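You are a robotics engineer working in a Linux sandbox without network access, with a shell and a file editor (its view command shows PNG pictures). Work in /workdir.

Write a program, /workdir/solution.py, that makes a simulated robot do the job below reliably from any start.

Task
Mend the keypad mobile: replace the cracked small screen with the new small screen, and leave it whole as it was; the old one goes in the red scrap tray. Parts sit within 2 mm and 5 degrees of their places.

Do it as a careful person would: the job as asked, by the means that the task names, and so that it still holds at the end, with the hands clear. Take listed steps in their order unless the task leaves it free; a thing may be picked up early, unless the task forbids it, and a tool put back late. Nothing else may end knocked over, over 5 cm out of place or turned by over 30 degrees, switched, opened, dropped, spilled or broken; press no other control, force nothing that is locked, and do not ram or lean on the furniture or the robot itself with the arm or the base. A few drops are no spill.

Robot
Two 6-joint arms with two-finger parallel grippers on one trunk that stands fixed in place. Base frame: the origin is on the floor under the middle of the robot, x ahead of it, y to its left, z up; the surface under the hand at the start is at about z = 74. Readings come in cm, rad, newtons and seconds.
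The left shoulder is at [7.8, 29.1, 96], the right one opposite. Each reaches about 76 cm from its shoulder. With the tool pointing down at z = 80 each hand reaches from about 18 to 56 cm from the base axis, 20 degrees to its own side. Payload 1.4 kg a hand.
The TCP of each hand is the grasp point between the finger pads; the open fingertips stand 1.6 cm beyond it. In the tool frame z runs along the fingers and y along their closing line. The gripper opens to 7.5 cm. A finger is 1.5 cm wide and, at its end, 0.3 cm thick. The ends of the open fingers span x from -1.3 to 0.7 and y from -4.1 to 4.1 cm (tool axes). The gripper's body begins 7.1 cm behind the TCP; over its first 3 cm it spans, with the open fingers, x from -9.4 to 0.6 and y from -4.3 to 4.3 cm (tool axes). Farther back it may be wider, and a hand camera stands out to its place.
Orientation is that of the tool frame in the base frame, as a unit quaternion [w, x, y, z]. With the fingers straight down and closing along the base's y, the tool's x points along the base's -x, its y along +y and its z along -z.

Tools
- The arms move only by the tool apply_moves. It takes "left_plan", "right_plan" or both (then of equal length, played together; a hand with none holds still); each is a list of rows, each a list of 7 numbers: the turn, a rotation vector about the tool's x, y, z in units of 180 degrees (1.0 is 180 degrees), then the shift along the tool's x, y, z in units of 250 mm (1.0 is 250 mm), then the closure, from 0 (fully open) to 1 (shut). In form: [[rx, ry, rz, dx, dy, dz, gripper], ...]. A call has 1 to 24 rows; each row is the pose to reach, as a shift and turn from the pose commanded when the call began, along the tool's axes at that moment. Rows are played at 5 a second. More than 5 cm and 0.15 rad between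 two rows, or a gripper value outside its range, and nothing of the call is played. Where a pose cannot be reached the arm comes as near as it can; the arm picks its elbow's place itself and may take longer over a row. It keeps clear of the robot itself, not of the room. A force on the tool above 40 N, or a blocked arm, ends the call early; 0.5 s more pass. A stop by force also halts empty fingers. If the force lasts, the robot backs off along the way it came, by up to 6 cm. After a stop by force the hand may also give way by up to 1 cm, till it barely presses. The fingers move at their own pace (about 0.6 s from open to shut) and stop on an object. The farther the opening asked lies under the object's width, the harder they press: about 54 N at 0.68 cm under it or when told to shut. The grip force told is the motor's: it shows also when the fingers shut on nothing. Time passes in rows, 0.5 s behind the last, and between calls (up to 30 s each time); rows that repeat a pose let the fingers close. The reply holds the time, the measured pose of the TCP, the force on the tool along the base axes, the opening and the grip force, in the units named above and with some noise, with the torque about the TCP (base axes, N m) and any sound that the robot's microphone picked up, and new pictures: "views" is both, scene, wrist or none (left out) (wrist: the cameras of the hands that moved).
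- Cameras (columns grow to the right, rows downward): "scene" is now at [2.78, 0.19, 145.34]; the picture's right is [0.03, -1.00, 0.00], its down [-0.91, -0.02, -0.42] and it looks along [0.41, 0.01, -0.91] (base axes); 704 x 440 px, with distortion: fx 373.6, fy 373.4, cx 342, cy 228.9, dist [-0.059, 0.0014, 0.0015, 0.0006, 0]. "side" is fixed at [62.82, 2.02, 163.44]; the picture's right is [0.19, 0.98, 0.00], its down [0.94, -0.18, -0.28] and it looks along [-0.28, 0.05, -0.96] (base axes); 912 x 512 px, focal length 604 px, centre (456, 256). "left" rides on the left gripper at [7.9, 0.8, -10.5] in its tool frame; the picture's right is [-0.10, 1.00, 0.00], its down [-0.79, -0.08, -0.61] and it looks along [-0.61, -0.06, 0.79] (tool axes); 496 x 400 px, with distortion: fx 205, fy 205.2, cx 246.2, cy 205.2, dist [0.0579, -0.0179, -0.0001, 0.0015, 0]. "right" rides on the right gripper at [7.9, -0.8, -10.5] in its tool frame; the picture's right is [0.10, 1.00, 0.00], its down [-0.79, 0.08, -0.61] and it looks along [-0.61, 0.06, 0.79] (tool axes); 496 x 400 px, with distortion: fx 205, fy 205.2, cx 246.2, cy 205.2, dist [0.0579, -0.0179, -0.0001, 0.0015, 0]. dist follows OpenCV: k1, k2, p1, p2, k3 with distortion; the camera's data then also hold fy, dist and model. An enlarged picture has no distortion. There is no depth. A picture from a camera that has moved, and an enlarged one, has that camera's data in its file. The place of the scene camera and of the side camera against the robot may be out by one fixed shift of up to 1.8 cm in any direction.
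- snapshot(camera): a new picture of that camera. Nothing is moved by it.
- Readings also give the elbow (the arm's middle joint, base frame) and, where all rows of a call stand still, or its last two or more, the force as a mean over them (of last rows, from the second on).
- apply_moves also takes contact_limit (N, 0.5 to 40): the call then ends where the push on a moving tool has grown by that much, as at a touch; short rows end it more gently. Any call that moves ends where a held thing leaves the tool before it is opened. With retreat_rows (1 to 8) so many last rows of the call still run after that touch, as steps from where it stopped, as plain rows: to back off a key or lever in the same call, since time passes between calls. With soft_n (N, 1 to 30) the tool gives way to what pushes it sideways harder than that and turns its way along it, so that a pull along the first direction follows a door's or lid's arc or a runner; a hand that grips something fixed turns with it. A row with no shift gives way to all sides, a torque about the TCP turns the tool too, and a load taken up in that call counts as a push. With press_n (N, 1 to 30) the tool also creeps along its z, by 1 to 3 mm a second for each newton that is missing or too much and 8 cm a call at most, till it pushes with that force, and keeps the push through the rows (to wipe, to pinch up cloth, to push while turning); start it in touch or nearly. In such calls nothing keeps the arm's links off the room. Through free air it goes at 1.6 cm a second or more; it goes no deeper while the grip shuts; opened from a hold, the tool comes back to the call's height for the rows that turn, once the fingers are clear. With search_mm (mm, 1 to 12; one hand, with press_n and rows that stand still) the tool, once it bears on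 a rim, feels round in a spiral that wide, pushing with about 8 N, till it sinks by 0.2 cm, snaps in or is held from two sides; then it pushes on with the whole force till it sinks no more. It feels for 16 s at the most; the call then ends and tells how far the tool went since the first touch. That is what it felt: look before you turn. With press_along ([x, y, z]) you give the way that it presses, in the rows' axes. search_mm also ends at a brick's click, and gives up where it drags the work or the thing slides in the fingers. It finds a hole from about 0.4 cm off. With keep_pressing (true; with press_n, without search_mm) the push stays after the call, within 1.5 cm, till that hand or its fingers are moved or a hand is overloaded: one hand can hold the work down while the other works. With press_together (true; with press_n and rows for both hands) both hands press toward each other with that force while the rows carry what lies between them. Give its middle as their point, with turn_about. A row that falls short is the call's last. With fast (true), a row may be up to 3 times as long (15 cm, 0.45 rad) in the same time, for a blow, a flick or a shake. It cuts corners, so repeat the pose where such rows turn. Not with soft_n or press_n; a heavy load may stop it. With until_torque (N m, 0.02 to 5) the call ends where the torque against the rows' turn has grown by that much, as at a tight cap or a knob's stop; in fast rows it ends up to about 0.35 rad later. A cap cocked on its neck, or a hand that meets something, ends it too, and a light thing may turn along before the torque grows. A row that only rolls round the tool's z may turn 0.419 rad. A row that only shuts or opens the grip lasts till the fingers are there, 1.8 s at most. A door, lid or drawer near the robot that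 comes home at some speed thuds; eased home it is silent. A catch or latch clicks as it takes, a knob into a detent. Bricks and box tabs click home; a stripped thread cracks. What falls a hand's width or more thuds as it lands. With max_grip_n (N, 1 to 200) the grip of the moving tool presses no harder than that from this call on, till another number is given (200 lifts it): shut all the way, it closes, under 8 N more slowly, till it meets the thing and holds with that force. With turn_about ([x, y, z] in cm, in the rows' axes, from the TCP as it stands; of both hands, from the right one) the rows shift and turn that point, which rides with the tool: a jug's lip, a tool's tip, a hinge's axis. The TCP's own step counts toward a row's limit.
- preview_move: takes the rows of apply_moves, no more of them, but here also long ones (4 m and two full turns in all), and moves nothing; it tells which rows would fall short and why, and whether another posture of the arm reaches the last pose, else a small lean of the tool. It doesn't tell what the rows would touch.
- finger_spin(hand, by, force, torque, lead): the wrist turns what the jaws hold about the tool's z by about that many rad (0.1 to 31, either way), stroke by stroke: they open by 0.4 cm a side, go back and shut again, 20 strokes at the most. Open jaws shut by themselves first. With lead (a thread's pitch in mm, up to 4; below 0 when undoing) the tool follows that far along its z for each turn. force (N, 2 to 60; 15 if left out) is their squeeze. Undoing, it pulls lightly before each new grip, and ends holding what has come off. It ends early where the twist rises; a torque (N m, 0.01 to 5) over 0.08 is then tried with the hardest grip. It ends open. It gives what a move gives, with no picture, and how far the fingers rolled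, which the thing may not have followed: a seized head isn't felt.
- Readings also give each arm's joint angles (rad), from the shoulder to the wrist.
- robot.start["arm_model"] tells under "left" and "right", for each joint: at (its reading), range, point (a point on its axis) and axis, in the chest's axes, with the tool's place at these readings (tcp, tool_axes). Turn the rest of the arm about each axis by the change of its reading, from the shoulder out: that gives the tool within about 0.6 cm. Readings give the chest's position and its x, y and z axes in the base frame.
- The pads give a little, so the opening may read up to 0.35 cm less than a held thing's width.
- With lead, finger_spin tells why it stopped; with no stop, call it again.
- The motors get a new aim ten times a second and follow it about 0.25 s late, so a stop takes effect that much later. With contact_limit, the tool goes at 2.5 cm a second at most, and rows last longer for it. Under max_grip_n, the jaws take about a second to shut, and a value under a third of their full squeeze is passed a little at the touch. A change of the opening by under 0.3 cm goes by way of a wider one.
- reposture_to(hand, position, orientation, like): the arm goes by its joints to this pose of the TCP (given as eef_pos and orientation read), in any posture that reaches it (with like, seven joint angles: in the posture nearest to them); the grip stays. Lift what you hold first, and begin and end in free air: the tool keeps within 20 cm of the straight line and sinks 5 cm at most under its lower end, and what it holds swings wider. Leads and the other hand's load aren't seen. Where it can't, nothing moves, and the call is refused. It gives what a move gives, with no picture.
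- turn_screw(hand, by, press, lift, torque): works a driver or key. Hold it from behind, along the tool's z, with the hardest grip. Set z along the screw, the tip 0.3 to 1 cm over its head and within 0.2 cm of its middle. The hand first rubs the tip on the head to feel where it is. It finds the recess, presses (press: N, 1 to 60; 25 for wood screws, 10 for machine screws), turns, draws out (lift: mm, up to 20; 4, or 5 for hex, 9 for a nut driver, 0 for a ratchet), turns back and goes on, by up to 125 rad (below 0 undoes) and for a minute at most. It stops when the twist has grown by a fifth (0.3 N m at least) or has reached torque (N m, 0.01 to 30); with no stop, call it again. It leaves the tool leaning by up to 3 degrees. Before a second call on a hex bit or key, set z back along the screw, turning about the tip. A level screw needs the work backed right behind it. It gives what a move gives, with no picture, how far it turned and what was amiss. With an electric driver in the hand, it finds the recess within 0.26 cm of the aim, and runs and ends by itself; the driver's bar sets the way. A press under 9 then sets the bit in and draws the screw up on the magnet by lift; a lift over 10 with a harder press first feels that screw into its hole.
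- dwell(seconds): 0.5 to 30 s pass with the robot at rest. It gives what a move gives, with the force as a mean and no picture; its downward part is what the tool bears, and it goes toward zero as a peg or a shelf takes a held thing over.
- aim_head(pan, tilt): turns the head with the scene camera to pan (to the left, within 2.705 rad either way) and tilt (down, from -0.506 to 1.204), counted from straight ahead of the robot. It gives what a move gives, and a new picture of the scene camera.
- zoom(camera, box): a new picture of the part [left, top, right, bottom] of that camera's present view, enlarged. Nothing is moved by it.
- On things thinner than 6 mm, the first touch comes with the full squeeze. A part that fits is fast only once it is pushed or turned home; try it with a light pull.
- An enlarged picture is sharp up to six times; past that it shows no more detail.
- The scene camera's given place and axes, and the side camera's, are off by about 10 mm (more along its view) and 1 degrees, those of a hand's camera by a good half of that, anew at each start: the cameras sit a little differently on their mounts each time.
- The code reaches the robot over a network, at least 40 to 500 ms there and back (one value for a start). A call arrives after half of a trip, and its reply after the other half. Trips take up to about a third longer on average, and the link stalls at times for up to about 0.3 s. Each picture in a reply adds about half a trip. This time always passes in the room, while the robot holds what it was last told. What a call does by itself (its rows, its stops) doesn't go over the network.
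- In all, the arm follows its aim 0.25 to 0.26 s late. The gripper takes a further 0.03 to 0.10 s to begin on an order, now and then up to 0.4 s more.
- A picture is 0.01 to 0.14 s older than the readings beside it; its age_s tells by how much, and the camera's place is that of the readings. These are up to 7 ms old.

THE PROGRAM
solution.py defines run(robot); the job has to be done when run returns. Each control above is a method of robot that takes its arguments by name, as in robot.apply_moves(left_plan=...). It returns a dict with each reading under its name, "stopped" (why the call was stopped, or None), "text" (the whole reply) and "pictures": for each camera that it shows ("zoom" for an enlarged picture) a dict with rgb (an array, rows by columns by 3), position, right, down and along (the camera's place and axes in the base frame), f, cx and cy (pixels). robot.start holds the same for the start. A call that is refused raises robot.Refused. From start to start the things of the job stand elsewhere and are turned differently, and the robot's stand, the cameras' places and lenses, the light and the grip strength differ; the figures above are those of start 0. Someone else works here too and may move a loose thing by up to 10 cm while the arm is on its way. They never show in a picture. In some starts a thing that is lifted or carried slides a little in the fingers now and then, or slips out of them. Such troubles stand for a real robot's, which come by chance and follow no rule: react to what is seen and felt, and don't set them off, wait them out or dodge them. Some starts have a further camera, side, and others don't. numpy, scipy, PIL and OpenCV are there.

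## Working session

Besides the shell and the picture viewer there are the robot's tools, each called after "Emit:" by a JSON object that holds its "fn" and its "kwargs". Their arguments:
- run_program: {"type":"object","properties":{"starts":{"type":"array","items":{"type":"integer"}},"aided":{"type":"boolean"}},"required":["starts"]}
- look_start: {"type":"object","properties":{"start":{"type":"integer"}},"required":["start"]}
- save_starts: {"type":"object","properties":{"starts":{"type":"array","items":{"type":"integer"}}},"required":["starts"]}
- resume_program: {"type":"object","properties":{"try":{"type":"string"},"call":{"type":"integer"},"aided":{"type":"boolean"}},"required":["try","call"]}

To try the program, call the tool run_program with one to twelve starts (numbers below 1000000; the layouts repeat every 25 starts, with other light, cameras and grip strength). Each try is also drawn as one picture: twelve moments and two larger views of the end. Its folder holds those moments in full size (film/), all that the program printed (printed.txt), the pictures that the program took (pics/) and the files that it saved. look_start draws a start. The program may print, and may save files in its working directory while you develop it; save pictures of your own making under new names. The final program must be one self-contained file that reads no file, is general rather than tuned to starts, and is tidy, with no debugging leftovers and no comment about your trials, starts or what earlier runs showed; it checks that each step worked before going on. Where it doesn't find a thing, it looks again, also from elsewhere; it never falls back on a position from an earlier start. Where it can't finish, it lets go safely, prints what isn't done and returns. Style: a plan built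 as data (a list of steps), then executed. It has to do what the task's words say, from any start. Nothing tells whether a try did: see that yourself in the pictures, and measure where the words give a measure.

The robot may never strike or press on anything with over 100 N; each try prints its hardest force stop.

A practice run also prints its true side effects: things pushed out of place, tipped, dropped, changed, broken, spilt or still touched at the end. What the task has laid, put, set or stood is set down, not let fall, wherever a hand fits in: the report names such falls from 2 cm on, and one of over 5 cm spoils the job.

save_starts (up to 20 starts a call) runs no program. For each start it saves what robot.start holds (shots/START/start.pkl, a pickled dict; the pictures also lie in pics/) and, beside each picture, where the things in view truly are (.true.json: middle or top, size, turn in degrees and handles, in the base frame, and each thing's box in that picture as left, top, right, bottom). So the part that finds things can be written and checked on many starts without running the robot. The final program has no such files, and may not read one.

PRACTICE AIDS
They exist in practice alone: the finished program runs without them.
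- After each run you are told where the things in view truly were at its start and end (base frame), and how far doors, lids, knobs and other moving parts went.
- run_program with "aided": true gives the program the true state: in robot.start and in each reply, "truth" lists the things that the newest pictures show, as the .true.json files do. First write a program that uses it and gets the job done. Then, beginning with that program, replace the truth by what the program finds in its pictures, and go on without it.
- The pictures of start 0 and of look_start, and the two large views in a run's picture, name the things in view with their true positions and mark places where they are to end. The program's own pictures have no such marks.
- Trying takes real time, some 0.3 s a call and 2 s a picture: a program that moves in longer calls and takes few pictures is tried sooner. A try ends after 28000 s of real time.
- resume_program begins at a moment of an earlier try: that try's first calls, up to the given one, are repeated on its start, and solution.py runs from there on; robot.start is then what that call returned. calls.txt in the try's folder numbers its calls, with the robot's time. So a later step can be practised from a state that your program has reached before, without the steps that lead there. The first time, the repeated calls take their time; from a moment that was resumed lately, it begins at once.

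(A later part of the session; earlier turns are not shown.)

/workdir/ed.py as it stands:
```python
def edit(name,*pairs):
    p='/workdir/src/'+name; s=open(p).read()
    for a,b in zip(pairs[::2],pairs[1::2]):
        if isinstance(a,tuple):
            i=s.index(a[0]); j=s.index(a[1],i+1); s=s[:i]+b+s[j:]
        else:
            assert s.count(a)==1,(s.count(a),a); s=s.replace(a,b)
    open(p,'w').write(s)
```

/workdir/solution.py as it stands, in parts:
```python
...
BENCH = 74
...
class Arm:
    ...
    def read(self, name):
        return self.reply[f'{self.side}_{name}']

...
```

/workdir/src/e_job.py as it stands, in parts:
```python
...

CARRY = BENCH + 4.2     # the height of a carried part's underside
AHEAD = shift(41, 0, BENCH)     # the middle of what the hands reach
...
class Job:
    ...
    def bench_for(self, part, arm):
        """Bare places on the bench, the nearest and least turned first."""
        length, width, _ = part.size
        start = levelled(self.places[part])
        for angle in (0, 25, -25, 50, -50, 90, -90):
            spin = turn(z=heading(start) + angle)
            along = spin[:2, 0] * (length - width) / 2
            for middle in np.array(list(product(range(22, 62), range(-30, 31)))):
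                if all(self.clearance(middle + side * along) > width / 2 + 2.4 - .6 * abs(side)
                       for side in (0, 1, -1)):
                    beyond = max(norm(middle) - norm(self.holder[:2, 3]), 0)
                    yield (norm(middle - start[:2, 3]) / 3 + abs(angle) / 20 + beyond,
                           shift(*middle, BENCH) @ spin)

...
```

```bash
cd /workdir; cat src/d_arm.py; cat make.py
```

```text
# ---------------------------------------------------------------- the arms

OPEN = 7.5
FINGERTIP = 1.69
JOINTS = [0, 1, 3, 4, 5, 6]                                 # the model's third joint is fixed
STICTION = np.array([2, -4.5, 7, -3, 2, 2.5]) / 1000        # how far the joints trail, rad
DOWN = turn(y=180)
WRIST = shift(-4.5, 0, -16.5)
HAND = [*product((-9.4, .6), (-4.3, 4.3), (-7.1,)), *product((7, 10.5), (-3, 3), (-9,))]
OUTERMOST = [(7.9, 0, -10.4), (-8, 0, -7.1)]                # the hand's camera and its back
SHOULDERS = 17.2                                            # the least x for these
MOUNTS = {'left': shift(7.92, .78, -10.44) @ turn(*np.degrees([-.496, -.547, 1.602])),
          'right': shift(7.92, -.78, -10.44) @ turn(*np.degrees([-.533, -.484, 1.415]))}

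# Lines of a finger's outline as its camera sees it: from, to, outward, number of points.
# Tool frame, with y counted from the pad.
FINGER_LINES = [
    ((.5, .01, 1.597), (-.553, .01, 1.602), (0, -1, 0), 5),
    ((-.553, .01, 1.602), (-1.819, .011, .192), (0, -1, 0), 6),
    ((-1.819, .011, .192), (-2.635, .062, -.743), (0, -1, 0), 8),
    ((-2.635, .062, -.743), (-4.728, .203, -3.083), (0, -1, 0), 8),
    ((.585, .12, 1.53), (.585, .22, 1.53), (0, 0, 1), 4),
    ((.543, .37, 1.118), (.552, .758, -1.076), (0, 1, 0), 14),
    ((.583, .794, -1.255), (.562, 2.559, -5.406), (0, 1, 0), 16)]
# Cuts through a finger: z, the least x, the thickness.
FINGER_CUTS = [(1.65, -.6, .33), (-1.2, -3.1, .8), (-6, -7.4, 2.9)]
# Points round the end of a finger: x, z.
FINGER_END = [(.6, -.8), (.6, .5), (.6, 1.69), (0, 1.69), (-.6, 1.69), (-1.3, .8), (-2, 0),
              (-2.7, -.8)]


def finger_edges():
    """Points, tangents and outward directions of the outline of both open fingers."""
    rows = [np.array([start + (end - start) * (i + .5) / count + (0, OPEN / 2, 0),
                      end - start, outward]) * (1, side, 1)
            for side in (1, -1) for *line, count in FINGER_LINES
            for start, end, outward in [np.array(line)] for i in range(count)]
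    return np.array(rows).transpose(1, 0, 2)


def camera_mount(view, nominal):
    """The camera's pose on the hand, from the open fingers in its picture; None if unsure."""
    points, tangents, outward = finger_edges()
    view.pose = nominal
    normals = view.edge_normals(points, tangents, outward)[1] * view.focal / 110
    shade = cv2.GaussianBlur(np.log(view.rgb.max(2) + 10), (0, 0), view.focal / 250)
    shifts = np.array(list(product(np.arange(-1.8, 1.81, .15), repeat=3)))
    trials = view.pixels(points - shifts[:, None])
    steps = view.sample(shade, trials + normals) - view.sample(shade, trials - normals)
    change = np.r_[shifts[np.minimum(steps, .6).mean(1).argmax()], 0, 0, 0]

    def misses(change):
        view.pose = shift(*change[:3]) @ nominal @ turn(*change[3:])
        return np.r_[((found - view.pixels(points)) * normals).sum(1)[contrast > 10],
                     .7 * change[3:]]

    view.pose = shift(*change[:3]) @ nominal
    for reach in (8, 4, 2, 2):
        pixels, normals, _ = view.edge_normals(points, tangents, outward)
        found, contrast = view.nearest_edges(pixels, normals, np.tile(-LIGHT, (len(points), 1)),
                                             np.full(len(points), reach))
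        change = least_squares(misses, change, loss='cauchy', f_scale=reach / 5).x
    share = (np.abs(misses(change)) < .6).sum() / len(points)
    log('mount', change, round(share, 2))
    return view.pose if share > .7 else None


class Chain:
    """The kinematics of one arm."""

    def __init__(self, start, side):
        model = start['arm_model'][side]
        chest = pose(start['chest position'], np.array(start['chest axes']).T)
        self.home, self.range = np.array(model['at'])[JOINTS], np.array(model['range'])[JOINTS]
        self.points = carried(chest, model['point'])[JOINTS]
        axes = np.array(model['axis'])[JOINTS] @ chest[:3, :3].T
        self.axes = axes / norm(axes, axis=1, keepdims=True)
        rotation = Rotation.from_matrix(np.array(model['tool_axes']).T).as_matrix()
        self.tool = chest @ pose(model['tcp'], rotation)

    def forward(self, joints):
        """The tool's pose, and the joints' points and axes."""
        frame, points, axes = np.eye(4), [], []
        turns = Rotation.from_rotvec(self.axes * (joints - self.home)[:, None]).as_matrix()
        for rotation, point, axis in zip(turns, self.points, self.axes):
            points.append(carried(frame, point))
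            axes.append(frame[:3, :3] @ axis)
            frame = frame @ pose(point - rotation @ point, rotation)
        return frame @ self.tool, np.array(points), np.array(axes)

    def solve(self, target):
        """Joint angles for a pose of the tool, or None where there are none."""
        joints = self.home.copy()
        for _ in range(25):
            tool, points, axes = self.forward(joints)
            error = np.r_[target[:3, 3] - tool[:3, 3], 20 * np.radians(angles(target @ inv(tool)))]
            if norm(error) < .02:
                joints[5] = (joints[5] + np.pi) % (2 * np.pi) - np.pi
                return joints
            moves = np.c_[np.cross(axes, tool[:3, 3] - points), 20 * axes]
            step = np.linalg.solve(moves @ moves.T + np.eye(6), moves @ error)
            joints += step * min(1, .7 / np.abs(step).max())
            joints[:5] = joints[:5].clip(*self.range[:5].T)
        return None


class Arm:
    """One arm. Its targets are true poses: what its camera has shown of the error in the
    readings is allowed for, as a shift of the wrist and a turn about it."""

    def __init__(self, robot, side):
        self.robot, self.side = robot, side
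        self.chain = Chain(robot.start, side)
        self.lens = View(robot.start['pictures'][side])
        self.reply = robot.start
        self.command = self.reading
        self.gap = OPEN
        self.mount, self.calibrated = MOUNTS[side], False
        self.offset, self.twist = np.zeros(3), np.eye(3)
        self.heard = ''
        self.parked = False
        self.refused = []

    def read(self, name):
        return self.reply[f'{self.side}_{name}']

    @property
    def reading(self):
        rotation = Rotation.from_quat(self.read('orientation'), scalar_first=True)
        return pose(self.read('eef_pos'), rotation.as_matrix())

    @property
    def tool(self):
        return self.truly(self.reading)

    @property
    def aim(self):
        return self.truly(self.command)

    @property
    def latched(self):
        """Whether a catch was heard to take, and not to come open again."""
        return max(self.heard.rfind('snap'), self.heard.rfind('click')) > self.heard.rfind('pop')

    def truly(self, reading):
        wrist = reading @ WRIST
        return pose(wrist[:3, 3] + self.offset, self.twist @ wrist[:3, :3]) @ inv(WRIST)

    def order(self, target):
        wrist = target @ WRIST
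        return pose(wrist[:3, 3] - self.offset, self.twist.T @ wrist[:3, :3]) @ inv(WRIST)

    def correct(self, error):
        """Take in that all the camera sees is truly at error @ where it seemed."""
        truly, read = error @ self.tool @ WRIST, self.reading @ WRIST
        self.offset, self.twist = (truly - read)[:3, 3], truly[:3, :3] @ read[:3, :3].T

    def strain(self, target):
        """How awkward a pose is for the arm: infinite if it is out of reach or unsafe."""
        order = self.order(target)
        ahead = carried(order, OUTERMOST)[:, 0].min() - SHOULDERS
        if (ahead < 0 or carried(target, HAND)[:, 2].min() < BENCH + 3.5
                or any(alike(order, other, 4.5, 5) for other in self.refused)
                or norm((order @ WRIST)[:2, 3] - self.chain.points[0, :2]) > 62):
            return np.inf
        joints = self.chain.solve(order)
        if joints is None:
            return np.inf
        spare = np.abs(self.chain.range - joints[:, None]).min(1)
        if abs(joints[5]) > self.chain.range[5, 1] or spare.min() < .06 or spare[2] < .55:
            return np.inf
        return (30 * max(.7 - spare[2], 0) + 8 * max(1 - spare[2], 0)
                + 30 * max(.2 - spare.min(), 0) + 6 * max(1 - ahead, 0))

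    def jump(self, target):
        """Go by the joints, through free air; False if the robot finds no way there."""
        order = self.order(target)
        quaternion = Rotation.from_matrix(order[:3, :3]).as_quat(scalar_first=True)
        try:
            reply = self.robot.reposture_to(hand=self.side, position=order[:3, 3].tolist(),
                                            orientation=quaternion.tolist())
        except self.robot.Refused:
            self.refused.append(order)
            return False
        self.take_in(reply, order)
        if reply['stopped']:
            raise Trouble(reply['stopped'])
        return True

    def play(self, targets):
        """Pass through poses, five a second. Open fingers are meant to leave a part behind."""
        opened = self.gap > self.read('opening') - .15
        for first in range(0, len(targets), 24):
            orders = [self.order(target) for target in targets[first:first + 24]]
            steps = [inv(self.command) @ order for order in orders]
            rows = [[*(angles(step) / 180).tolist(), *(step[:3, 3] / 25).tolist(),
                     1 - self.gap / OPEN] for step in steps]
            self.take_in(self.robot.apply_moves(**{f'{self.side}_plan': rows}), orders[-1])
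            stopped = self.reply['stopped']
            if stopped and opened and 'left the tool' in stopped:
                log('spurious', stopped)
                return self.move(targets[-1], pace=1)
            if stopped:
                raise Trouble(stopped)

    def take_in(self, reply, order):
        self.reply, self.parked = reply, False
        self.command = self.reading if reply['stopped'] else order
        self.heard += str(reply.get('heard', ''))
        if reply.get('heard'): log('heard', reply['heard'])  #DEV

    def line(self, start, target, pace):
        """Poses along a straight line that start and end softly."""
        change = inv(start) @ target
        count = int(1.5 * max(norm(change[:3, 3]) / pace, norm(angles(change)) / 6)) + 1
        shares = np.arange(1, count + 1) / count
        return [between(start, target, share) for share in shares ** 2 * (3 - 2 * shares)]

    def move(self, *targets, pace=3):
        """Go in straight lines, at pace cm a row at the most."""
        self.play([frame for start, target in zip((self.aim, *targets), targets)
                   for frame in self.line(start, target, pace)])

    def tremble(self, path, strengths):
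        """Follow a path while every joint rocks to and fro against its friction."""
        joints = np.array(self.read('joint angles'))[JOINTS]
        back = inv(self.chain.forward(joints)[0])
        self.play([frame @ back @ self.chain.forward(
            joints + STICTION * strength * (-1) ** (i // 2))[0]
            for i, (frame, strength) in enumerate(zip(path, strengths))])

    def settle(self, target, within):
        """Come to rest within (x, y, z) of a pose, shaking off friction with a fading tremble."""
        if norm((target - self.aim)[:3, 3]) > 1.5 or norm(angles(inv(self.aim) @ target)) > 3:
            self.move(target, pace=1.5)
        trail = np.zeros(3)
        for count in range(8):
            strengths = np.r_[np.linspace(2.2 + .1 * count, .4, 23), 0] * (-1) ** count
            self.tremble([target @ shift(*-trail)] * 24, strengths)
            miss = (inv(target) @ self.tool)[:3, 3]
            log('   settle', (self.tool - target)[:3, 3])
            if (np.abs(miss) < within).all():
                break
            trail = (trail + .3 * miss).clip(-.15, .15)

    def ease(self, target, circle=0):
        """Go slowly to a pose close by, trembling slightly, and in circles if asked."""
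        start, path = self.aim, []
        for i, size in enumerate(np.r_[1:4, np.full(14, 4), np.linspace(4, 0, 7)] / 4):
            aside = circle * size * np.array([np.cos(i * np.pi / 4.5), np.sin(i * np.pi / 4.5)])
            path.append(shift(*aside) @ between(start, target, min((i + 1) / 10, 1)))
        self.tremble(path, np.r_[np.full(10, 1.4), np.linspace(1.4, .4, 13), 0])
        log('   ease', (self.tool - target)[:3, 3], self.read('force'))

    def rest(self):
        """Wait till the arm has stopped swinging."""
        for _ in range(8):
            before = self.reading
            self.take_in(self.robot.dwell(seconds=.5), self.command)
            log('   rest', _, norm((self.reading - before)[:3, 3]))
            if norm((self.reading - before)[:3, 3]) < .04:
                break

    def set_gap(self, gap, rows=3):
        self.gap = gap
        self.play([self.aim] * rows)

    def rise(self):
        """Draw the hand up to where it may go by the joints."""
        if self.aim[2, 3] < BENCH + 10:
            self.move(self.above(self.aim), pace=2)

    def above(self, target):
        """A pose high over a target, drawn in toward the shoulder if it has to be."""
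        high = at_height(target, max(BENCH + 10.2, target[2, 3]))
        inward = np.r_[self.chain.points[0, :2] - high[:2, 3], 0]
        return min((pose(inward * by / norm(inward)) @ high for by in (0, 2, 4, -2, 7)),
                   key=lambda frame: min(self.strain(frame), 99))

    def park(self):
        """Leave the bench to the head's camera and the other arm."""
        if not self.parked:
            self.rise()
            side = 1 if self.side == 'left' else -1
            self.parked = any(self.jump(shift(x, side * y, BENCH + 26) @ DOWN)
                              for x, y in ((28, 34), (34, 38), (30, 44)))
            if not self.parked:
                raise Trouble(f'the {self.side} arm finds no way aside')

    def calibrate(self):
        """Find where the camera sits on the hand, from the open fingers; True if that worked."""
        self.set_gap(OPEN, 4)
        self.lens.pose = MOUNTS[self.side]
        view = enlarge(self.robot, self.side, self.lens, finger_edges()[0], 12)
        mount = camera_mount(view, MOUNTS[self.side])
        if mount is not None:
            self.mount = mount
        return mount is not None

    def view(self, points):
        """A picture from the hand, enlarged round some points, with the fingers left out."""
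        self.rest()
        self.lens.pose = self.tool @ self.mount
        view = enlarge(self.robot, self.side, self.lens, points, 5)
        view.pose = self.lens.pose
        pad = self.read('opening') / 2
        for side, cuts in product((1, -1), zip(FINGER_CUTS, FINGER_CUTS[1:])):
            view.block(carried(self.tool, [(x, side * (pad + y), z) for z, least, thick in cuts
                                           for x, y in product((least, .62), (0, thick))]))
        return view


def enlarge(robot, camera, whole, points, margin):
    """An enlarged part of a camera's whole view that takes in some points."""
    pixels, size = whole.pixels(points), whole.size
    low, high = (pixels.min(0) - margin).clip(0, size), (pixels.max(0) + margin).clip(0, size)
    half = size * max(((high - low) / size).max(), 1 / 6) / 2
    middle = ((low + high) / 2).clip(half, size - half)
    corners = [int(value) for value in np.r_[middle - half, middle + half]]
    return View(robot.zoom(camera=camera, box=corners)['pictures']['zoom'])


import glob,re,sys
s=''.join(open(f).read() for f in sorted(glob.glob('/workdir/src/[a-e]_*.py')))
mode=sys.argv[1] if len(sys.argv)>1 else 'dev'
if mode=='final':
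    s=''.join(l for l in s.splitlines(True) if '#DEV' not in l and not re.match(r'\s*(log|dump)\(',l))
    s=re.sub(r'\bseek\(','locate(',s)
else:
    s+=open('/workdir/logdev.py').read()
    for extra in sys.argv[2:]: s+=open(extra).read()
open('/workdir/solution.py','w').write(s); compile(s,'s','exec')
```

```bash
cd /workdir; cat > /tmp/e1.py <<'EOF'
exec(open('/workdir/ed.py').read())
edit('e_job.py',
 '"""Bare places on the bench, the nearest and least turned first."""',
 '"""Bare places on the bench; the nearest and least turned cost least."""',
 "CARRY = BENCH + 4.2     # the height",
 "CARRY = BENCH + 4.2             # the height")
EOF
python3 /tmp/e1.py; python3 make.py final; awk 'length>100' solution.py; grep -n "log(\|dump(\|DEV\|seek(" solution.py; python3 -m pyflakes solution.py 2>&1 | head; sed -n 305,372p src/e_job.py; cp solution.py final_040.py
```

```text
479:    shade = cv2.GaussianBlur(np.log(view.rgb.max(2) + 10), (0, 0), view.focal / 250)
python3.13: No module named pyflakes
                if all(self.clearance(middle + side * along) > width / 2 + 2.4 - .6 * abs(side)
                       for side in (0, 1, -1)):
                    beyond = max(norm(middle) - norm(self.holder[:2, 3]), 0)
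                    yield (norm(middle - start[:2, 3]) / 3 + abs(angle) / 20 + beyond,
                           shift(*middle, BENCH) @ spin)

    def aloft(self, part, place):
        """A part over a place, at the height at which it is carried."""
        return raised(place, CARRY - min(place[2, 3], part.lowest(place) + .6))

    def effort(self, grip, hold, start, end):
        """How awkward it is to carry a part to a place and down; hold is the tool on the part."""
        start, high = (raised(self.aloft(grip.part, place), .7) @ hold for place in (start, end))
        total = 0
        for target in (end @ hold, high, between(start, high, .33), between(start, high, .67)):
            total = max(total, grip.arm.strain(target))
            if total == np.inf:
                break
        return total

    def best_place(self, grip, hold, start, places, limit=np.inf):
        """The easiest of some (cost, place), if it costs less than a limit."""
        best = limit, None
        for cost, place in sorted(places, key=itemgetter(0)):
            if cost >= best[0]:
                break
            cost += 30 * self.snag(grip, place)
            if cost < best[0]:
                best = min(best, (cost + self.effort(grip, hold, start, place), place),
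                           key=itemgetter(0))
        return best

    def route(self, part, start, goal, stances=STANCES, snag=.25):
        """The easiest grip that takes a part from start to one of a goal's places; or None."""
        places = {arm: some(goal(part, arm), 400) for arm in self.arms}
        best = np.inf, None
        for cost, grip in sorted(self.grips(part, start, stances, snag), key=itemgetter(0)):
            if cost >= best[0]:
                break
            cost += self.effort(grip, grip.hold, start, start)
            if cost < best[0]:
                more, place = self.best_place(grip, grip.hold, start, places[grip.arm],
                                              best[0] - cost)
                if place is not None:
                    best = cost + more, grip
        return best[1]

    def relay(self, part, goal):
        """As a goal: places on the bench from which another grip takes a part to this goal."""
        spots = [(cost, spot) for cost, spot in some(self.bench_for(part, None), 40)
                 if self.route(part, spot, goal, PLAIN)]
        return lambda part, arm: spots

    # ------------------------------------------------------------ handling

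    def see(self, part, span, swing, rises, enough=CLOSE):
        """Look at a part with the working hand; True if it is about where it was."""
        guess = self.places[part]
        view = self.arm.view(part.shape.surroundings(guess, span))
        share, seen, _ = seek(view, part.shape, guess, span, swing, rises)
        if span > 1:
            share, seen, _ = seek(view, part.shape, seen, .4, 4, (-.3, 0, .3))
        log('  see', part.name, share, vec(inv(guess) @ seen))
        if share < enough:
            return False
        self.places[part] = seen
        return True
```

Emit:
{"fn": "run_program", "kwargs": {"starts": [435,436,437,438,439,440,441,442,444,447]}}

```text
start 435: the program ran to its end; ended at 486 s after 291 calls; force stops 0; side effects: none; picture: runs/040_start435/film.png
truly, at the start (base frame, cm): keypad middle [47.2, 4.0, 76.2], turned -45.0 degrees; new small screen middle [33.0, 8.9, 75.2], turned -44.0 degrees; front cover middle [49.0, 5.9, 76.0], turned -45.0 degrees; cracked small screen middle [50.8, 7.7, 76.0], turned -45.0 degrees; scrap top [58.2, -3.3, 74.4], turned -45.0 degrees; earpiece middle [26.2, 20.6, 75.2], turned -42.0 degrees; vibration motor middle [22.7, 17.0, 75.2], turned -48.0 degrees; charging port board middle [29.9, 24.2, 75.2], turned -48.0 degrees; parts mat middle [39.1, 15.2, 74.5], turned -44.0 degrees; fingerprint sensor plate middle [33.6, 27.9, 75.0], turned -47.0 degrees; parts mat middle [27.1, 27.1, 74.5], turned -45.0 degrees; loudspeaker middle [21.3, 27.2, 75.2], turned -42.0 degrees; slotted speaker mesh middle [17.3, 23.3, 75.1], turned -45.0 degrees; twin camera middle [25.3, 31.2, 75.3], turned -49.0 degrees; small main board middle [37.4, 31.7, 75.2], turned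 -43.0 degrees; compact battery middle [30.5, 36.4, 75.3], turned -47.0 degrees
truly, at the end (base frame, cm): keypad middle [47.2, 4.0, 76.2], turned -45.0 degrees; new small screen middle [50.9, 7.7, 76.0], turned -44.0 degrees; screen clip middle [50.8, 7.7, 76.1], turned -45.0 degrees; front cover middle [49.0, 5.9, 76.0], turned -45.0 degrees; cracked small screen middle [57.4, -3.4, 74.6], turned -45.0 degrees; scrap top [58.3, -3.4, 74.4], turned -45.0 degrees; twin camera middle [25.3, 31.2, 75.3], turned -49.0 degrees; compact battery middle [30.5, 36.4, 75.3], turned -47.0 degrees; loudspeaker middle [21.3, 27.2, 75.2], turned -42.0 degrees; fingerprint sensor plate middle [33.6, 27.9, 75.0], turned -47.0 degrees; parts mat middle [27.1, 27.1, 74.5], turned -45.0 degrees; charging port board middle [29.9, 24.2, 75.2], turned -48.0 degrees; small main board middle [37.4, 31.7, 75.2], turned -43.0 degrees; earpiece middle [26.2, 20.6, 75.2], turned -42.0 degrees; slotted speaker mesh middle [17.3, 23.3, 75.1], turned -45.0 degrees; vibration motor middle [22.7, 17.0, 75.2], turned -48.0 degrees

start 436: the program ran to its end; ended at 503 s after 290 calls; force stops 0; side effects: none; picture: runs/040_start436/film.png
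truly, at the start (base frame, cm): keypad middle [47.2, 4.0, 76.2], turned -45.0 degrees; new small screen middle [35.2, 11.1, 75.2], turned -46.0 degrees; front cover middle [49.0, 5.9, 76.0], turned -45.0 degrees; cracked small screen middle [50.8, 7.7, 76.0], turned -45.0 degrees; scrap top [58.2, -3.3, 74.4], turned -45.0 degrees; charging port board middle [29.9, 24.2, 75.2], turned -48.0 degrees; fingerprint sensor plate middle [33.6, 27.9, 75.0], turned -47.0 degrees; earpiece middle [26.2, 20.6, 75.2], turned -42.0 degrees; parts mat middle [27.1, 27.1, 74.5], turned -45.0 degrees; small main board middle [37.4, 31.7, 75.2], turned -43.0 degrees; vibration motor middle [22.7, 17.0, 75.2], turned -48.0 degrees; parts mat middle [41.5, 17.2, 74.5], turned -46.0 degrees; twin camera middle [25.3, 31.2, 75.3], turned -49.0 degrees; loudspeaker middle [21.3, 27.2, 75.2], turned -42.0 degrees; compact battery middle [30.5, 36.4, 75.3], turned -47.0 degrees; slotted speaker mesh middle [17.3, 23.3, 75.1], turned -45.0 degrees
truly, at the end (base frame, cm): keypad middle [47.2, 4.0, 76.2], turned -45.0 degrees; new small screen middle [50.8, 7.7, 76.0], turned -45.0 degrees; screen clip middle [50.8, 7.7, 76.1], turned -45.0 degrees; front cover middle [49.0, 5.9, 76.0], turned -45.0 degrees; cracked small screen middle [57.3, -3.4, 74.6], turned -45.0 degrees; scrap top [58.3, -3.4, 74.4], turned -45.0 degrees; twin camera middle [25.3, 31.2, 75.3], turned -49.0 degrees; compact battery middle [30.5, 36.4, 75.3], turned -47.0 degrees; loudspeaker middle [21.3, 27.2, 75.2], turned -42.0 degrees; parts mat middle [27.1, 27.1, 74.5], turned -45.0 degrees; fingerprint sensor plate middle [33.6, 27.9, 75.0], turned -47.0 degrees; charging port board middle [29.9, 24.2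, 75.2], turned -48.0 degrees; small main board middle [37.4, 31.7, 75.2], turned -43.0 degrees; earpiece middle [26.2, 20.6, 75.2], turned -42.0 degrees; slotted speaker mesh middle [17.3, 23.3, 75.1], turned -45.0 degrees; vibration motor middle [22.7, 17.0, 75.2], turned -48.0 degrees

start 437: the program ran to its end; ended at 411 s after 259 calls; force stops 0; side effects: none; picture: runs/040_start437/film.png
truly, at the start (base frame, cm): keypad middle [43.6, 0.5, 76.2], turned -45.0 degrees; new small screen middle [29.1, 5.4, 75.2], turned -43.0 degrees; front cover middle [45.5, 2.3, 76.0], turned -45.0 degrees; cracked small screen middle [47.3, 4.2, 76.0], turned -45.0 degrees; scrap top [54.7, -6.9, 74.4], turned -45.0 degrees; charging port board middle [26.4, 20.7, 75.2], turned -48.0 degrees; earpiece middle [22.7, 17.0, 75.2], turned -42.0 degrees; fingerprint sensor plate middle [30.1, 24.4, 75.0], turned -47.0 degrees; parts mat middle [35.0, 11.9, 74.5], turned -43.0 degrees; vibration motor middle [19.2, 13.5, 75.2], turned -48.0 degrees; parts mat middle [23.6, 23.5, 74.5], turned -45.0 degrees; small main board middle [33.9, 28.2, 75.2], turned -43.0 degrees; twin camera middle [21.7, 27.6, 75.3], turned -49.0 degrees; loudspeaker middle [17.8, 23.7, 75.2], turned -42.0 degrees; compact battery middle [26.9, 32.9, 75.3], turned -47.0 degrees; red scrap tray middle [54.7, -6.9, 75.1], turned -45.0 degrees
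truly, at the end (base frame, cm): keypad middle [43.6, 0.5, 76.2], turned -45.0 degrees; new small screen middle [47.3, 4.2, 76.0], turned -45.0 degrees; screen clip middle [47.3, 4.2, 76.1], turned -45.0 degrees; front cover middle [45.5, 2.3, 76.0], turned -45.0 degrees; cracked small screen middle [54.8, -7.1, 74.6], turned -20.0 degrees; scrap top [54.7, -6.9, 74.4], turned -45.0 degrees; compact battery middle [26.9, 32.9, 75.3], turned -47.0 degrees; small main board middle [33.9, 28.2, 75.2], turned -43.0 degrees; twin camera middle [21.7, 27.6, 75.3], turned -49.0 degrees; fingerprint sensor plate middle [30.1, 24.4, 75.0], turned -47.0 degrees; parts mat middle [23.6, 23.5, 74.5], turned -45.0 degrees; leaflet middle [33.0, 57.0, 87.3], turned -45.0 degrees; charging port board middle [26.4, 20.7, 75.2], turned -48.0 degrees; loudspeaker middle [17.8, 23.7, 75.2], turned -42.0 degrees; earpiece middle [22.7, 17.0, 75.2], turned -42.0 degrees; vibration motor middle [19.2, 13.5, 75.2], turned -48.0 degrees

start 438: the program ran to its end; ended at 637 s after 290 calls; force stops 0; side effects: none; picture: runs/040_start438/film.png
truly, at the start (base frame, cm): keypad middle [43.6, 0.5, 76.2], turned -45.0 degrees; new small screen middle [29.4, 6.4, 75.2], turned -51.0 degrees; front cover middle [45.5, 2.3, 76.0], turned -45.0 degrees; cracked small screen middle [47.3, 4.2, 76.0], turned -45.0 degrees; scrap top [54.7, -6.9, 74.4], turned -45.0 degrees; parts mat middle [36.2, 12.0, 74.5], turned -51.0 degrees; charging port board middle [26.4, 20.7, 75.2], turned -48.0 degrees; earpiece middle [22.7, 17.0, 75.2], turned -42.0 degrees; fingerprint sensor plate middle [30.1, 24.4, 75.0], turned -47.0 degrees; vibration motor middle [19.2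, 13.5, 75.2], turned -48.0 degrees; parts mat middle [23.6, 23.5, 74.5], turned -45.0 degrees; small main board middle [33.9, 28.2, 75.2], turned -43.0 degrees; loudspeaker middle [17.8, 23.7, 75.2], turned -42.0 degrees; twin camera middle [21.7, 27.6, 75.3], turned -49.0 degrees; compact battery middle [26.9, 32.9, 75.3], turned -47.0 degrees; leaflet middle [63.1, 21.3, 87.3], turned -41.0 degrees
truly, at the end (base frame, cm): keypad middle [43.6, 0.5, 76.2], turned -45.0 degrees; new small screen middle [47.3, 4.1, 76.0], turned -45.0 degrees; screen clip middle [47.3, 4.2, 76.1], turned -45.0 degrees; front cover middle [45.5, 2.3, 76.0], turned -45.0 degrees; cracked small screen middle [54.8, -7.0, 74.6], turned -19.0 degrees; scrap top [54.7, -6.9, 74.4], turned -45.0 degrees; compact battery middle [26.9, 32.9, 75.3], turned -47.0 degrees; small main board middle [33.9, 28.2, 75.2], turned -43.0 degrees; twin camera middle [21.7, 27.6, 75.3], turned -49.0 degrees; fingerprint sensor plate middle [30.1, 24.4, 75.0], turned -47.0 degrees; parts mat middle [23.6, 23.5, 74.5], turned -45.0 degrees; charging port board middle [26.4, 20.7, 75.2], turned -48.0 degrees; leaflet middle [33.0, 57.0, 87.3], turned -45.0 degrees; earpiece middle [22.7, 17.0, 75.2], turned -42.0 degrees; parts mat middle [36.2, 12.0, 74.5], turned -51.0 degrees; leaflet middle [63.1, 21.3, 87.3], turned -41.0 degrees

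start 439: the program ran to its end; ended at 443 s after 273 calls; force stops 0; side effects: none; picture: runs/040_start439/film.png
truly, at the start (base frame, cm): keypad middle [41.2, -0.5, 76.2], turned -90.0 degrees; new small screen middle [32.0, 13.6, 75.2], turned -90.0 degrees; front cover middle [43.8, -0.5, 76.0], turned -90.0 degrees; cracked small screen middle [46.4, -0.5, 76.0], turned -90.0 degrees; scrap top [43.8, -13.5, 74.4], turned -90.0 degrees; parts mat middle [40.8, 13.7, 74.5], turned -90.0 degrees; vibration motor middle [33.1, 26.0, 75.2], turned -93.0 degrees; earpiece middle [38.1, 26.0, 75.2], turned -87.0 degrees; charging port board middle [43.3, 26.0, 75.2], turned -93.0 degrees; slotted speaker mesh middle [33.7, 34.2, 75.1], turned -90.0 degrees; red scrap tray middle [43.8, -13.5, 75.1], turned -90.0 degrees; fingerprint sensor plate middle [48.5, 26.0, 75.0], turned -92.0 degrees; loudspeaker middle [39.3, 34.2, 75.2], turned -87.0 degrees; parts mat middle [43.3, 30.0, 74.5], turned -90.0 degrees; twin camera middle [44.9, 34.2, 75.3], turned -94.0 degrees; small main board middle [53.9, 26.0, 75.2], turned -88.0 degrees
truly, at the end (base frame, cm): keypad middle [41.2, -0.5, 76.2], turned -90.0 degrees; new small screen middle [46.4, -0.5, 76.0], turned -90.0 degrees; screen clip middle [46.4, -0.5, 76.1], turned -91.0 degrees; front cover middle [43.8, -0.5, 76.0], turned -90.0 degrees; cracked small screen middle [44.0, -13.6, 74.6], turned -90.0 degrees; scrap top [43.8, -13.5, 74.4], turned -90.0 degrees; slotted speaker mesh middle [33.7, 34.2, 75.1], turned -90.0 degrees; vibration motor middle [33.1, 26.0, 75.2], turned -93.0 degrees; loudspeaker middle [39.3, 34.2, 75.2], turned -87.0 degrees; earpiece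 middle [38.1, 26.0, 75.2], turned -87.0 degrees; twin camera middle [44.9, 34.2, 75.3], turned -94.0 degrees; charging port board middle [43.3, 26.0, 75.2], turned -93.0 degrees; parts mat middle [43.3, 30.0, 74.5], turned -90.0 degrees; fingerprint sensor plate middle [48.5, 26.0, 75.0], turned -92.0 degrees; compact battery middle [52.3, 34.2, 75.3], turned -92.0 degrees; parts mat middle [40.8, 13.7, 74.5], turned -90.0 degrees

start 440: the program ran to its end; ended at 448 s after 253 calls; force stops 0; side effects: none; picture: runs/040_start440/film.png
truly, at the start (base frame, cm): keypad middle [43.6, 7.6, 76.2], turned -45.0 degrees; new small screen middle [26.4, 6.6, 75.2], turned -40.0 degrees; front cover middle [45.5, 9.4, 76.0], turned -45.0 degrees; cracked small screen middle [47.3, 11.2, 76.0], turned -45.0 degrees; scrap top [54.7, 0.2, 74.4], turned -45.0 degrees; parts mat middle [32.0, 13.3, 74.5], turned -40.0 degrees; earpiece middle [22.7, 24.1, 75.2], turned -42.0 degrees; vibration motor middle [19.2, 20.6, 75.2], turned -48.0 degrees; charging port board middle [26.4, 27.8, 75.2], turned -48.0 degrees; fingerprint sensor plate middle [30.1, 31.5, 75.0], turned -47.0 degrees; parts mat middle [23.6, 30.6, 74.5], turned -45.0 degrees; loudspeaker middle [17.8, 30.8, 75.2], turned -42.0 degrees; small main board middle [33.9, 35.3, 75.2], turned -43.0 degrees; twin camera middle [21.7, 34.7, 75.3], turned -49.0 degrees; compact battery middle [26.9, 39.9, 75.3], turned -47.0 degrees; red scrap tray middle [54.7, 0.2, 75.1], turned -45.0 degrees
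truly, at the end (base frame, cm): keypad middle [43.6, 7.6, 76.2], turned -45.0 degrees; new small screen middle [47.3, 11.2, 76.0], turned -45.0 degrees; screen clip middle [47.3, 11.2, 76.1], turned -45.0 degrees; front cover middle [45.5, 9.4, 76.0], turned -45.0 degrees; cracked small screen middle [54.6, 0.2, 74.6], turned -20.0 degrees; scrap top [54.6, 0.2, 74.4], turned -45.0 degrees; fingerprint sensor plate middle [30.1, 31.5, 75.0], turned -47.0 degrees; small main board middle [33.9, 35.3, 75.2], turned -43.0 degrees; charging port board middle [26.4, 27.8, 75.2], turned -48.0 degrees; compact battery middle [26.9, 39.9, 75.3], turned -47.0 degrees; twin camera middle [21.7, 34.7, 75.3], turned -49.0 degrees; parts mat middle [23.6, 30.6, 74.5], turned -45.0 degrees; earpiece middle [22.7, 24.1, 75.2], turned -42.0 degrees; loudspeaker middle [17.8, 30.8, 75.2], turned -42.0 degrees; vibration motor middle [19.2, 20.6, 75.2], turned -48.0 degrees; parts mat middle [32.0, 13.3, 74.5], turned -40.0 degrees

start 441: the program ran to its end; ended at 432 s after 256 calls; force stops 0; side effects: none; picture: runs/040_start441/film.png
truly, at the start (base frame, cm): keypad middle [36.6, 7.6, 76.2], turned -45.0 degrees; new small screen middle [22.7, 13.9, 75.2], turned -51.0 degrees; front cover middle [38.4, 9.4, 76.0], turned -45.0 degrees; cracked small screen middle [40.2, 11.2, 76.0], turned -45.0 degrees; scrap top [47.6, 0.2, 74.4], turned -45.0 degrees; parts mat middle [29.5, 19.4, 74.5], turned -51.0 degrees; fingerprint sensor plate middle [23.0, 31.5, 75.0], turned -47.0 degrees; charging port board middle [19.3, 27.8, 75.2], turned -48.0 degrees; small main board middle [26.8, 35.3, 75.2], turned -43.0 degrees; earpiece middle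 [15.6, 24.1, 75.2], turned -42.0 degrees; red scrap tray middle [47.6, 0.2, 75.1], turned -45.0 degrees; parts mat middle [16.5, 30.6, 74.5], turned -45.0 degrees; compact battery middle [19.9, 39.9, 75.3], turned -47.0 degrees; leaflet middle [67.1, 20.0, 87.3], turned -39.0 degrees
truly, at the end (base frame, cm): keypad middle [36.6, 7.6, 76.2], turned -45.0 degrees; new small screen middle [40.3, 11.2, 76.0], turned -45.0 degrees; screen clip middle [40.2, 11.2, 76.1], turned -45.0 degrees; front cover middle [38.4, 9.4, 76.0], turned -45.0 degrees; cracked small screen middle [47.7, 0.1, 74.6], turned -45.0 degrees; scrap top [47.6, 0.2, 74.4], turned -45.0 degrees; small main board middle [26.8, 35.3, 75.2], turned -43.0 degrees; fingerprint sensor plate middle [23.0, 31.5, 75.0], turned -47.0 degrees; compact battery middle [19.9, 39.9, 75.3], turned -47.0 degrees; charging port board middle [19.3, 27.8, 75.2], turned -48.0 degrees; parts mat middle [16.5, 30.6, 74.5], turned -45.0 degrees; parts mat middle [29.5, 19.4, 74.5], turned -51.0 degrees; leaflet middle [25.9, 64.1, 87.3], turned -45.0 degrees

start 442: the program ran to its end; ended at 413 s after 260 calls; force stops 0; side effects: none; picture: runs/040_start442/film.png
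truly, at the start (base frame, cm): keypad middle [43.6, 0.5, 76.2], turned -45.0 degrees; new small screen middle [28.2, 4.8, 75.2], turned -42.0 degrees; front cover middle [45.5, 2.3, 76.0], turned -45.0 degrees; cracked small screen middle [47.3, 4.2, 76.0], turned -45.0 degrees; scrap top [54.7, -6.9, 74.4], turned -45.0 degrees; parts mat middle [34.1, 11.3, 74.5], turned -42.0 degrees; charging port board middle [26.4, 20.7, 75.2], turned -48.0 degrees; earpiece middle [22.7, 17.0, 75.2], turned -42.0 degrees; fingerprint sensor plate middle [30.1, 24.4, 75.0], turned -47.0 degrees; vibration motor middle [19.2, 13.5, 75.2], turned -48.0 degrees; parts mat middle [23.6, 23.5, 74.5], turned -45.0 degrees; small main board middle [33.9, 28.2, 75.2], turned -43.0 degrees; loudspeaker middle [17.8, 23.7, 75.2], turned -42.0 degrees; twin camera middle [21.7, 27.6, 75.3], turned -49.0 degrees; compact battery middle [26.9, 32.9, 75.3], turned -47.0 degrees; red scrap tray middle [54.7, -6.9, 75.1], turned -45.0 degrees
truly, at the end (base frame, cm): keypad middle [43.6, 0.5, 76.2], turned -45.0 degrees; new small screen middle [47.3, 4.2, 76.0], turned -45.0 degrees; screen clip middle [47.3, 4.2, 76.1], turned -45.0 degrees; front cover middle [45.5, 2.3, 76.0], turned -45.0 degrees; cracked small screen middle [54.7, -7.0, 74.6], turned -20.0 degrees; scrap top [54.5, -6.9, 74.4], turned -45.0 degrees; compact battery middle [26.9, 32.9, 75.3], turned -47.0 degrees; small main board middle [33.9, 28.2, 75.2], turned -43.0 degrees; fingerprint sensor plate middle [30.1, 24.4, 75.0], turned -47.0 degrees; twin camera middle [21.7, 27.6, 75.3], turned -49.0 degrees; charging port board middle [26.4, 20.7, 75.2], turned -48.0 degrees; parts mat middle [23.6, 23.5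, 74.5], turned -45.0 degrees; loudspeaker middle [17.8, 23.7, 75.2], turned -42.0 degrees; earpiece middle [22.7, 17.0, 75.2], turned -42.0 degrees; leaflet middle [33.0, 57.0, 87.3], turned -45.0 degrees; vibration motor middle [19.2, 13.5, 75.2], turned -48.0 degrees

start 444: the program ran to its end; ended at 518 s after 265 calls; force stops 0; side effects: none; picture: runs/040_start444/film.png
truly, at the start (base frame, cm): keypad middle [50.7, 7.6, 76.2], turned -45.0 degrees; new small screen middle [34.3, 10.6, 75.2], turned -46.0 degrees; front cover middle [52.5, 9.4, 76.0], turned -45.0 degrees; cracked small screen middle [54.4, 11.2, 76.0], turned -45.0 degrees; scrap top [61.7, 0.2, 74.4], turned -45.0 degrees; earpiece middle [29.8, 24.1, 75.2], turned -42.0 degrees; charging port board middle [33.5, 27.8, 75.2], turned -48.0 degrees; vibration motor middle [26.2, 20.6, 75.2], turned -48.0 degrees; loudspeaker middle [24.8, 30.8, 75.2], turned -42.0 degrees; parts mat middle [30.6, 30.6, 74.5], turned -45.0 degrees; fingerprint sensor plate middle [37.1, 31.5, 75.0], turned -47.0 degrees; twin camera middle [28.8, 34.7, 75.3], turned -49.0 degrees; slotted speaker mesh middle [20.9, 26.8, 75.1], turned -45.0 degrees; parts mat middle [40.7, 16.6, 74.5], turned -46.0 degrees; small main board middle [40.9, 35.3, 75.2], turned -43.0 degrees; compact battery middle [34.0, 39.9, 75.3], turned -47.0 degrees
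truly, at the end (base frame, cm): keypad middle [50.7, 7.6, 76.2], turned -45.0 degrees; new small screen middle [54.4, 11.2, 76.0], turned -45.0 degrees; screen clip middle [54.4, 11.2, 76.1], turned -45.0 degrees; front cover middle [52.5, 9.4, 76.0], turned -45.0 degrees; cracked small screen middle [60.8, -0.1, 74.6], turned -45.0 degrees; scrap top [61.8, 0.2, 74.4], turned -45.0 degrees; twin camera middle [28.8, 34.7, 75.3], turned -49.0 degrees; loudspeaker middle [24.8, 30.8, 75.2], turned -42.0 degrees; charging port board middle [33.5, 27.8, 75.2], turned -48.0 degrees; parts mat middle [30.6, 30.6, 74.5], turned -45.0 degrees; earpiece middle [29.8, 24.1, 75.2], turned -42.0 degrees; compact battery middle [34.0, 39.9, 75.3], turned -47.0 degrees; fingerprint sensor plate middle [37.1, 31.5, 75.0], turned -47.0 degrees; slotted speaker mesh middle [20.9, 26.8, 75.1], turned -45.0 degrees; vibration motor middle [26.2, 20.6, 75.2], turned -48.0 degrees; small main board middle [40.9, 35.3, 75.2], turned -43.0 degrees

start 447: the program ran to its end; ended at 445 s after 269 calls; force stops 0; side effects: none; picture: runs/040_start447/film.png
truly, at the start (base frame, cm): keypad middle [43.6, 0.5, 76.2], turned -45.0 degrees; new small screen middle [30.9, 7.2, 75.2], turned -52.0 degrees; front cover middle [45.5, 2.3, 76.0], turned -45.0 degrees; cracked small screen middle [47.3, 4.2, 76.0], turned -45.0 degrees; scrap top [54.7, -6.9, 74.4], turned -45.0 degrees; fingerprint sensor plate middle [30.1, 24.4, 75.0], turned -47.0 degrees; charging port board middle [26.4, 20.7, 75.2], turned -48.0 degrees; parts mat middle [37.8, 12.6, 74.5], turned -52.0 degrees; small main board middle [33.9, 28.2, 75.2], turned -43.0 degrees; earpiece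 middle [22.7, 17.0, 75.2], turned -42.0 degrees; parts mat middle [23.6, 23.5, 74.5], turned -45.0 degrees; twin camera middle [21.7, 27.6, 75.3], turned -49.0 degrees; compact battery middle [26.9, 32.9, 75.3], turned -47.0 degrees; vibration motor middle [19.2, 13.5, 75.2], turned -48.0 degrees; loudspeaker middle [17.8, 23.7, 75.2], turned -42.0 degrees; red scrap tray middle [54.7, -6.9, 75.1], turned -45.0 degrees
truly, at the end (base frame, cm): keypad middle [43.6, 0.5, 76.2], turned -45.0 degrees; new small screen middle [47.3, 4.1, 76.0], turned -45.0 degrees; screen clip middle [47.3, 4.2, 76.1], turned -45.0 degrees; front cover middle [45.5, 2.3, 76.0], turned -45.0 degrees; cracked small screen middle [54.8, -7.1, 74.6], turned -20.0 degrees; scrap top [54.6, -6.9, 74.4], turned -45.0 degrees; compact battery middle [26.9, 32.9, 75.3], turned -47.0 degrees; twin camera middle [21.7, 27.6, 75.3], turned -49.0 degrees; small main board middle [33.9, 28.2, 75.2], turned -43.0 degrees; fingerprint sensor plate middle [30.1, 24.4, 75.0], turned -47.0 degrees; parts mat middle [23.6, 23.5, 74.5], turned -45.0 degrees; charging port board middle [26.4, 20.7, 75.2], turned -48.0 degrees; loudspeaker middle [17.8, 23.7, 75.2], turned -42.0 degrees; earpiece middle [22.7, 17.0, 75.2], turned -42.0 degrees; leaflet middle [33.0, 57.0, 87.3], turned -45.0 degrees; vibration motor middle [19.2, 13.5, 75.2], turned -48.0 degrees
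```

```bash
cd /workdir; for d in runs/040_*; do echo "== $d"; cat $d/printed.txt; done; cmp solution.py final_040.py; head -c 1500 runs/040_start438/calls.txt; grep -il "thud" runs/040_*/calls.txt
```

```text
== runs/040_start435
== runs/040_start436
== runs/040_start437
== runs/040_start438
== runs/040_start439
== runs/040_start440
== runs/040_start441
== runs/040_start442
== runs/040_start444
== runs/040_start447
1 1.5 s reposture_to
2 3.2 s reposture_to
3 4.8 s aim_head
4 5.6 s zoom
5 8.6 s zoom
6 12.0 s zoom
7 13.3 s zoom
8 15.8 s reposture_to
9 17.6 s apply_moves
10 18.0 s zoom
11 19.9 s dwell
12 20.4 s zoom
13 23.3 s reposture_to
14 23.8 s zoom
15 25.3 s zoom
16 26.7 s zoom
17 27.9 s zoom
18 30.3 s reposture_to
19 31.9 s apply_moves
20 33.3 s dwell
21 33.8 s zoom
22 36.4 s apply_moves
23 37.9 s dwell
24 38.3 s zoom
25 44.9 s apply_moves
26 46.3 s dwell
27 46.8 s zoom
28 53.1 s apply_moves
29 58.9 s apply_moves
30 64.6 s apply_moves
31 66.1 s apply_moves
32 69.3 s apply_moves
33 70.7 s dwell
34 71.2 s zoom
35 77.4 s apply_moves
36 78.8 s dwell
37 79.3 s zoom
38 82.8 s apply_moves
39 84.2 s dwell
40 85.4 s apply_moves
41 86.6 s apply_moves
42 87.7 s apply_moves
43 88.9 s apply_moves
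44 90.0 s apply_moves
45 91.2 s apply_moves
46 92.3 s apply_moves
47 93.5 s apply_moves
48 95.0 s apply_moves
49 96.6 s apply_moves
50 98.8 s apply_moves
51 100.3 s apply_moves
52 101.8 s dwell
53 102.3 s zoom
54 104.9 s apply_moves
55 106.7 s reposture_to
56 107.2 s zoom
57 109.9 s reposture_to
58 111.5 s apply_moves
59 112.9 s dwell
60 113.4 s zoom
61 116.0 s apply_moves
62 117.6 s dwell
63 119.0 s dwell
64 119.5 s zoom
65 121.3 s apply_moves
66 127.1 s apply_moves
67 132.9 s apply_moves
68 138.7 s apply_moves
69 140.2 s dwell
70 140.6 s zoom
71 146.9 s apply_moves
72 152.7 s apply_moves
73 158.4 s apply_moves
74 159.9 s apply_moves
75 163.1 s apply_moves
76 164.6 s dwell
77 166.1 s dwell
78 166.6 s zo
```

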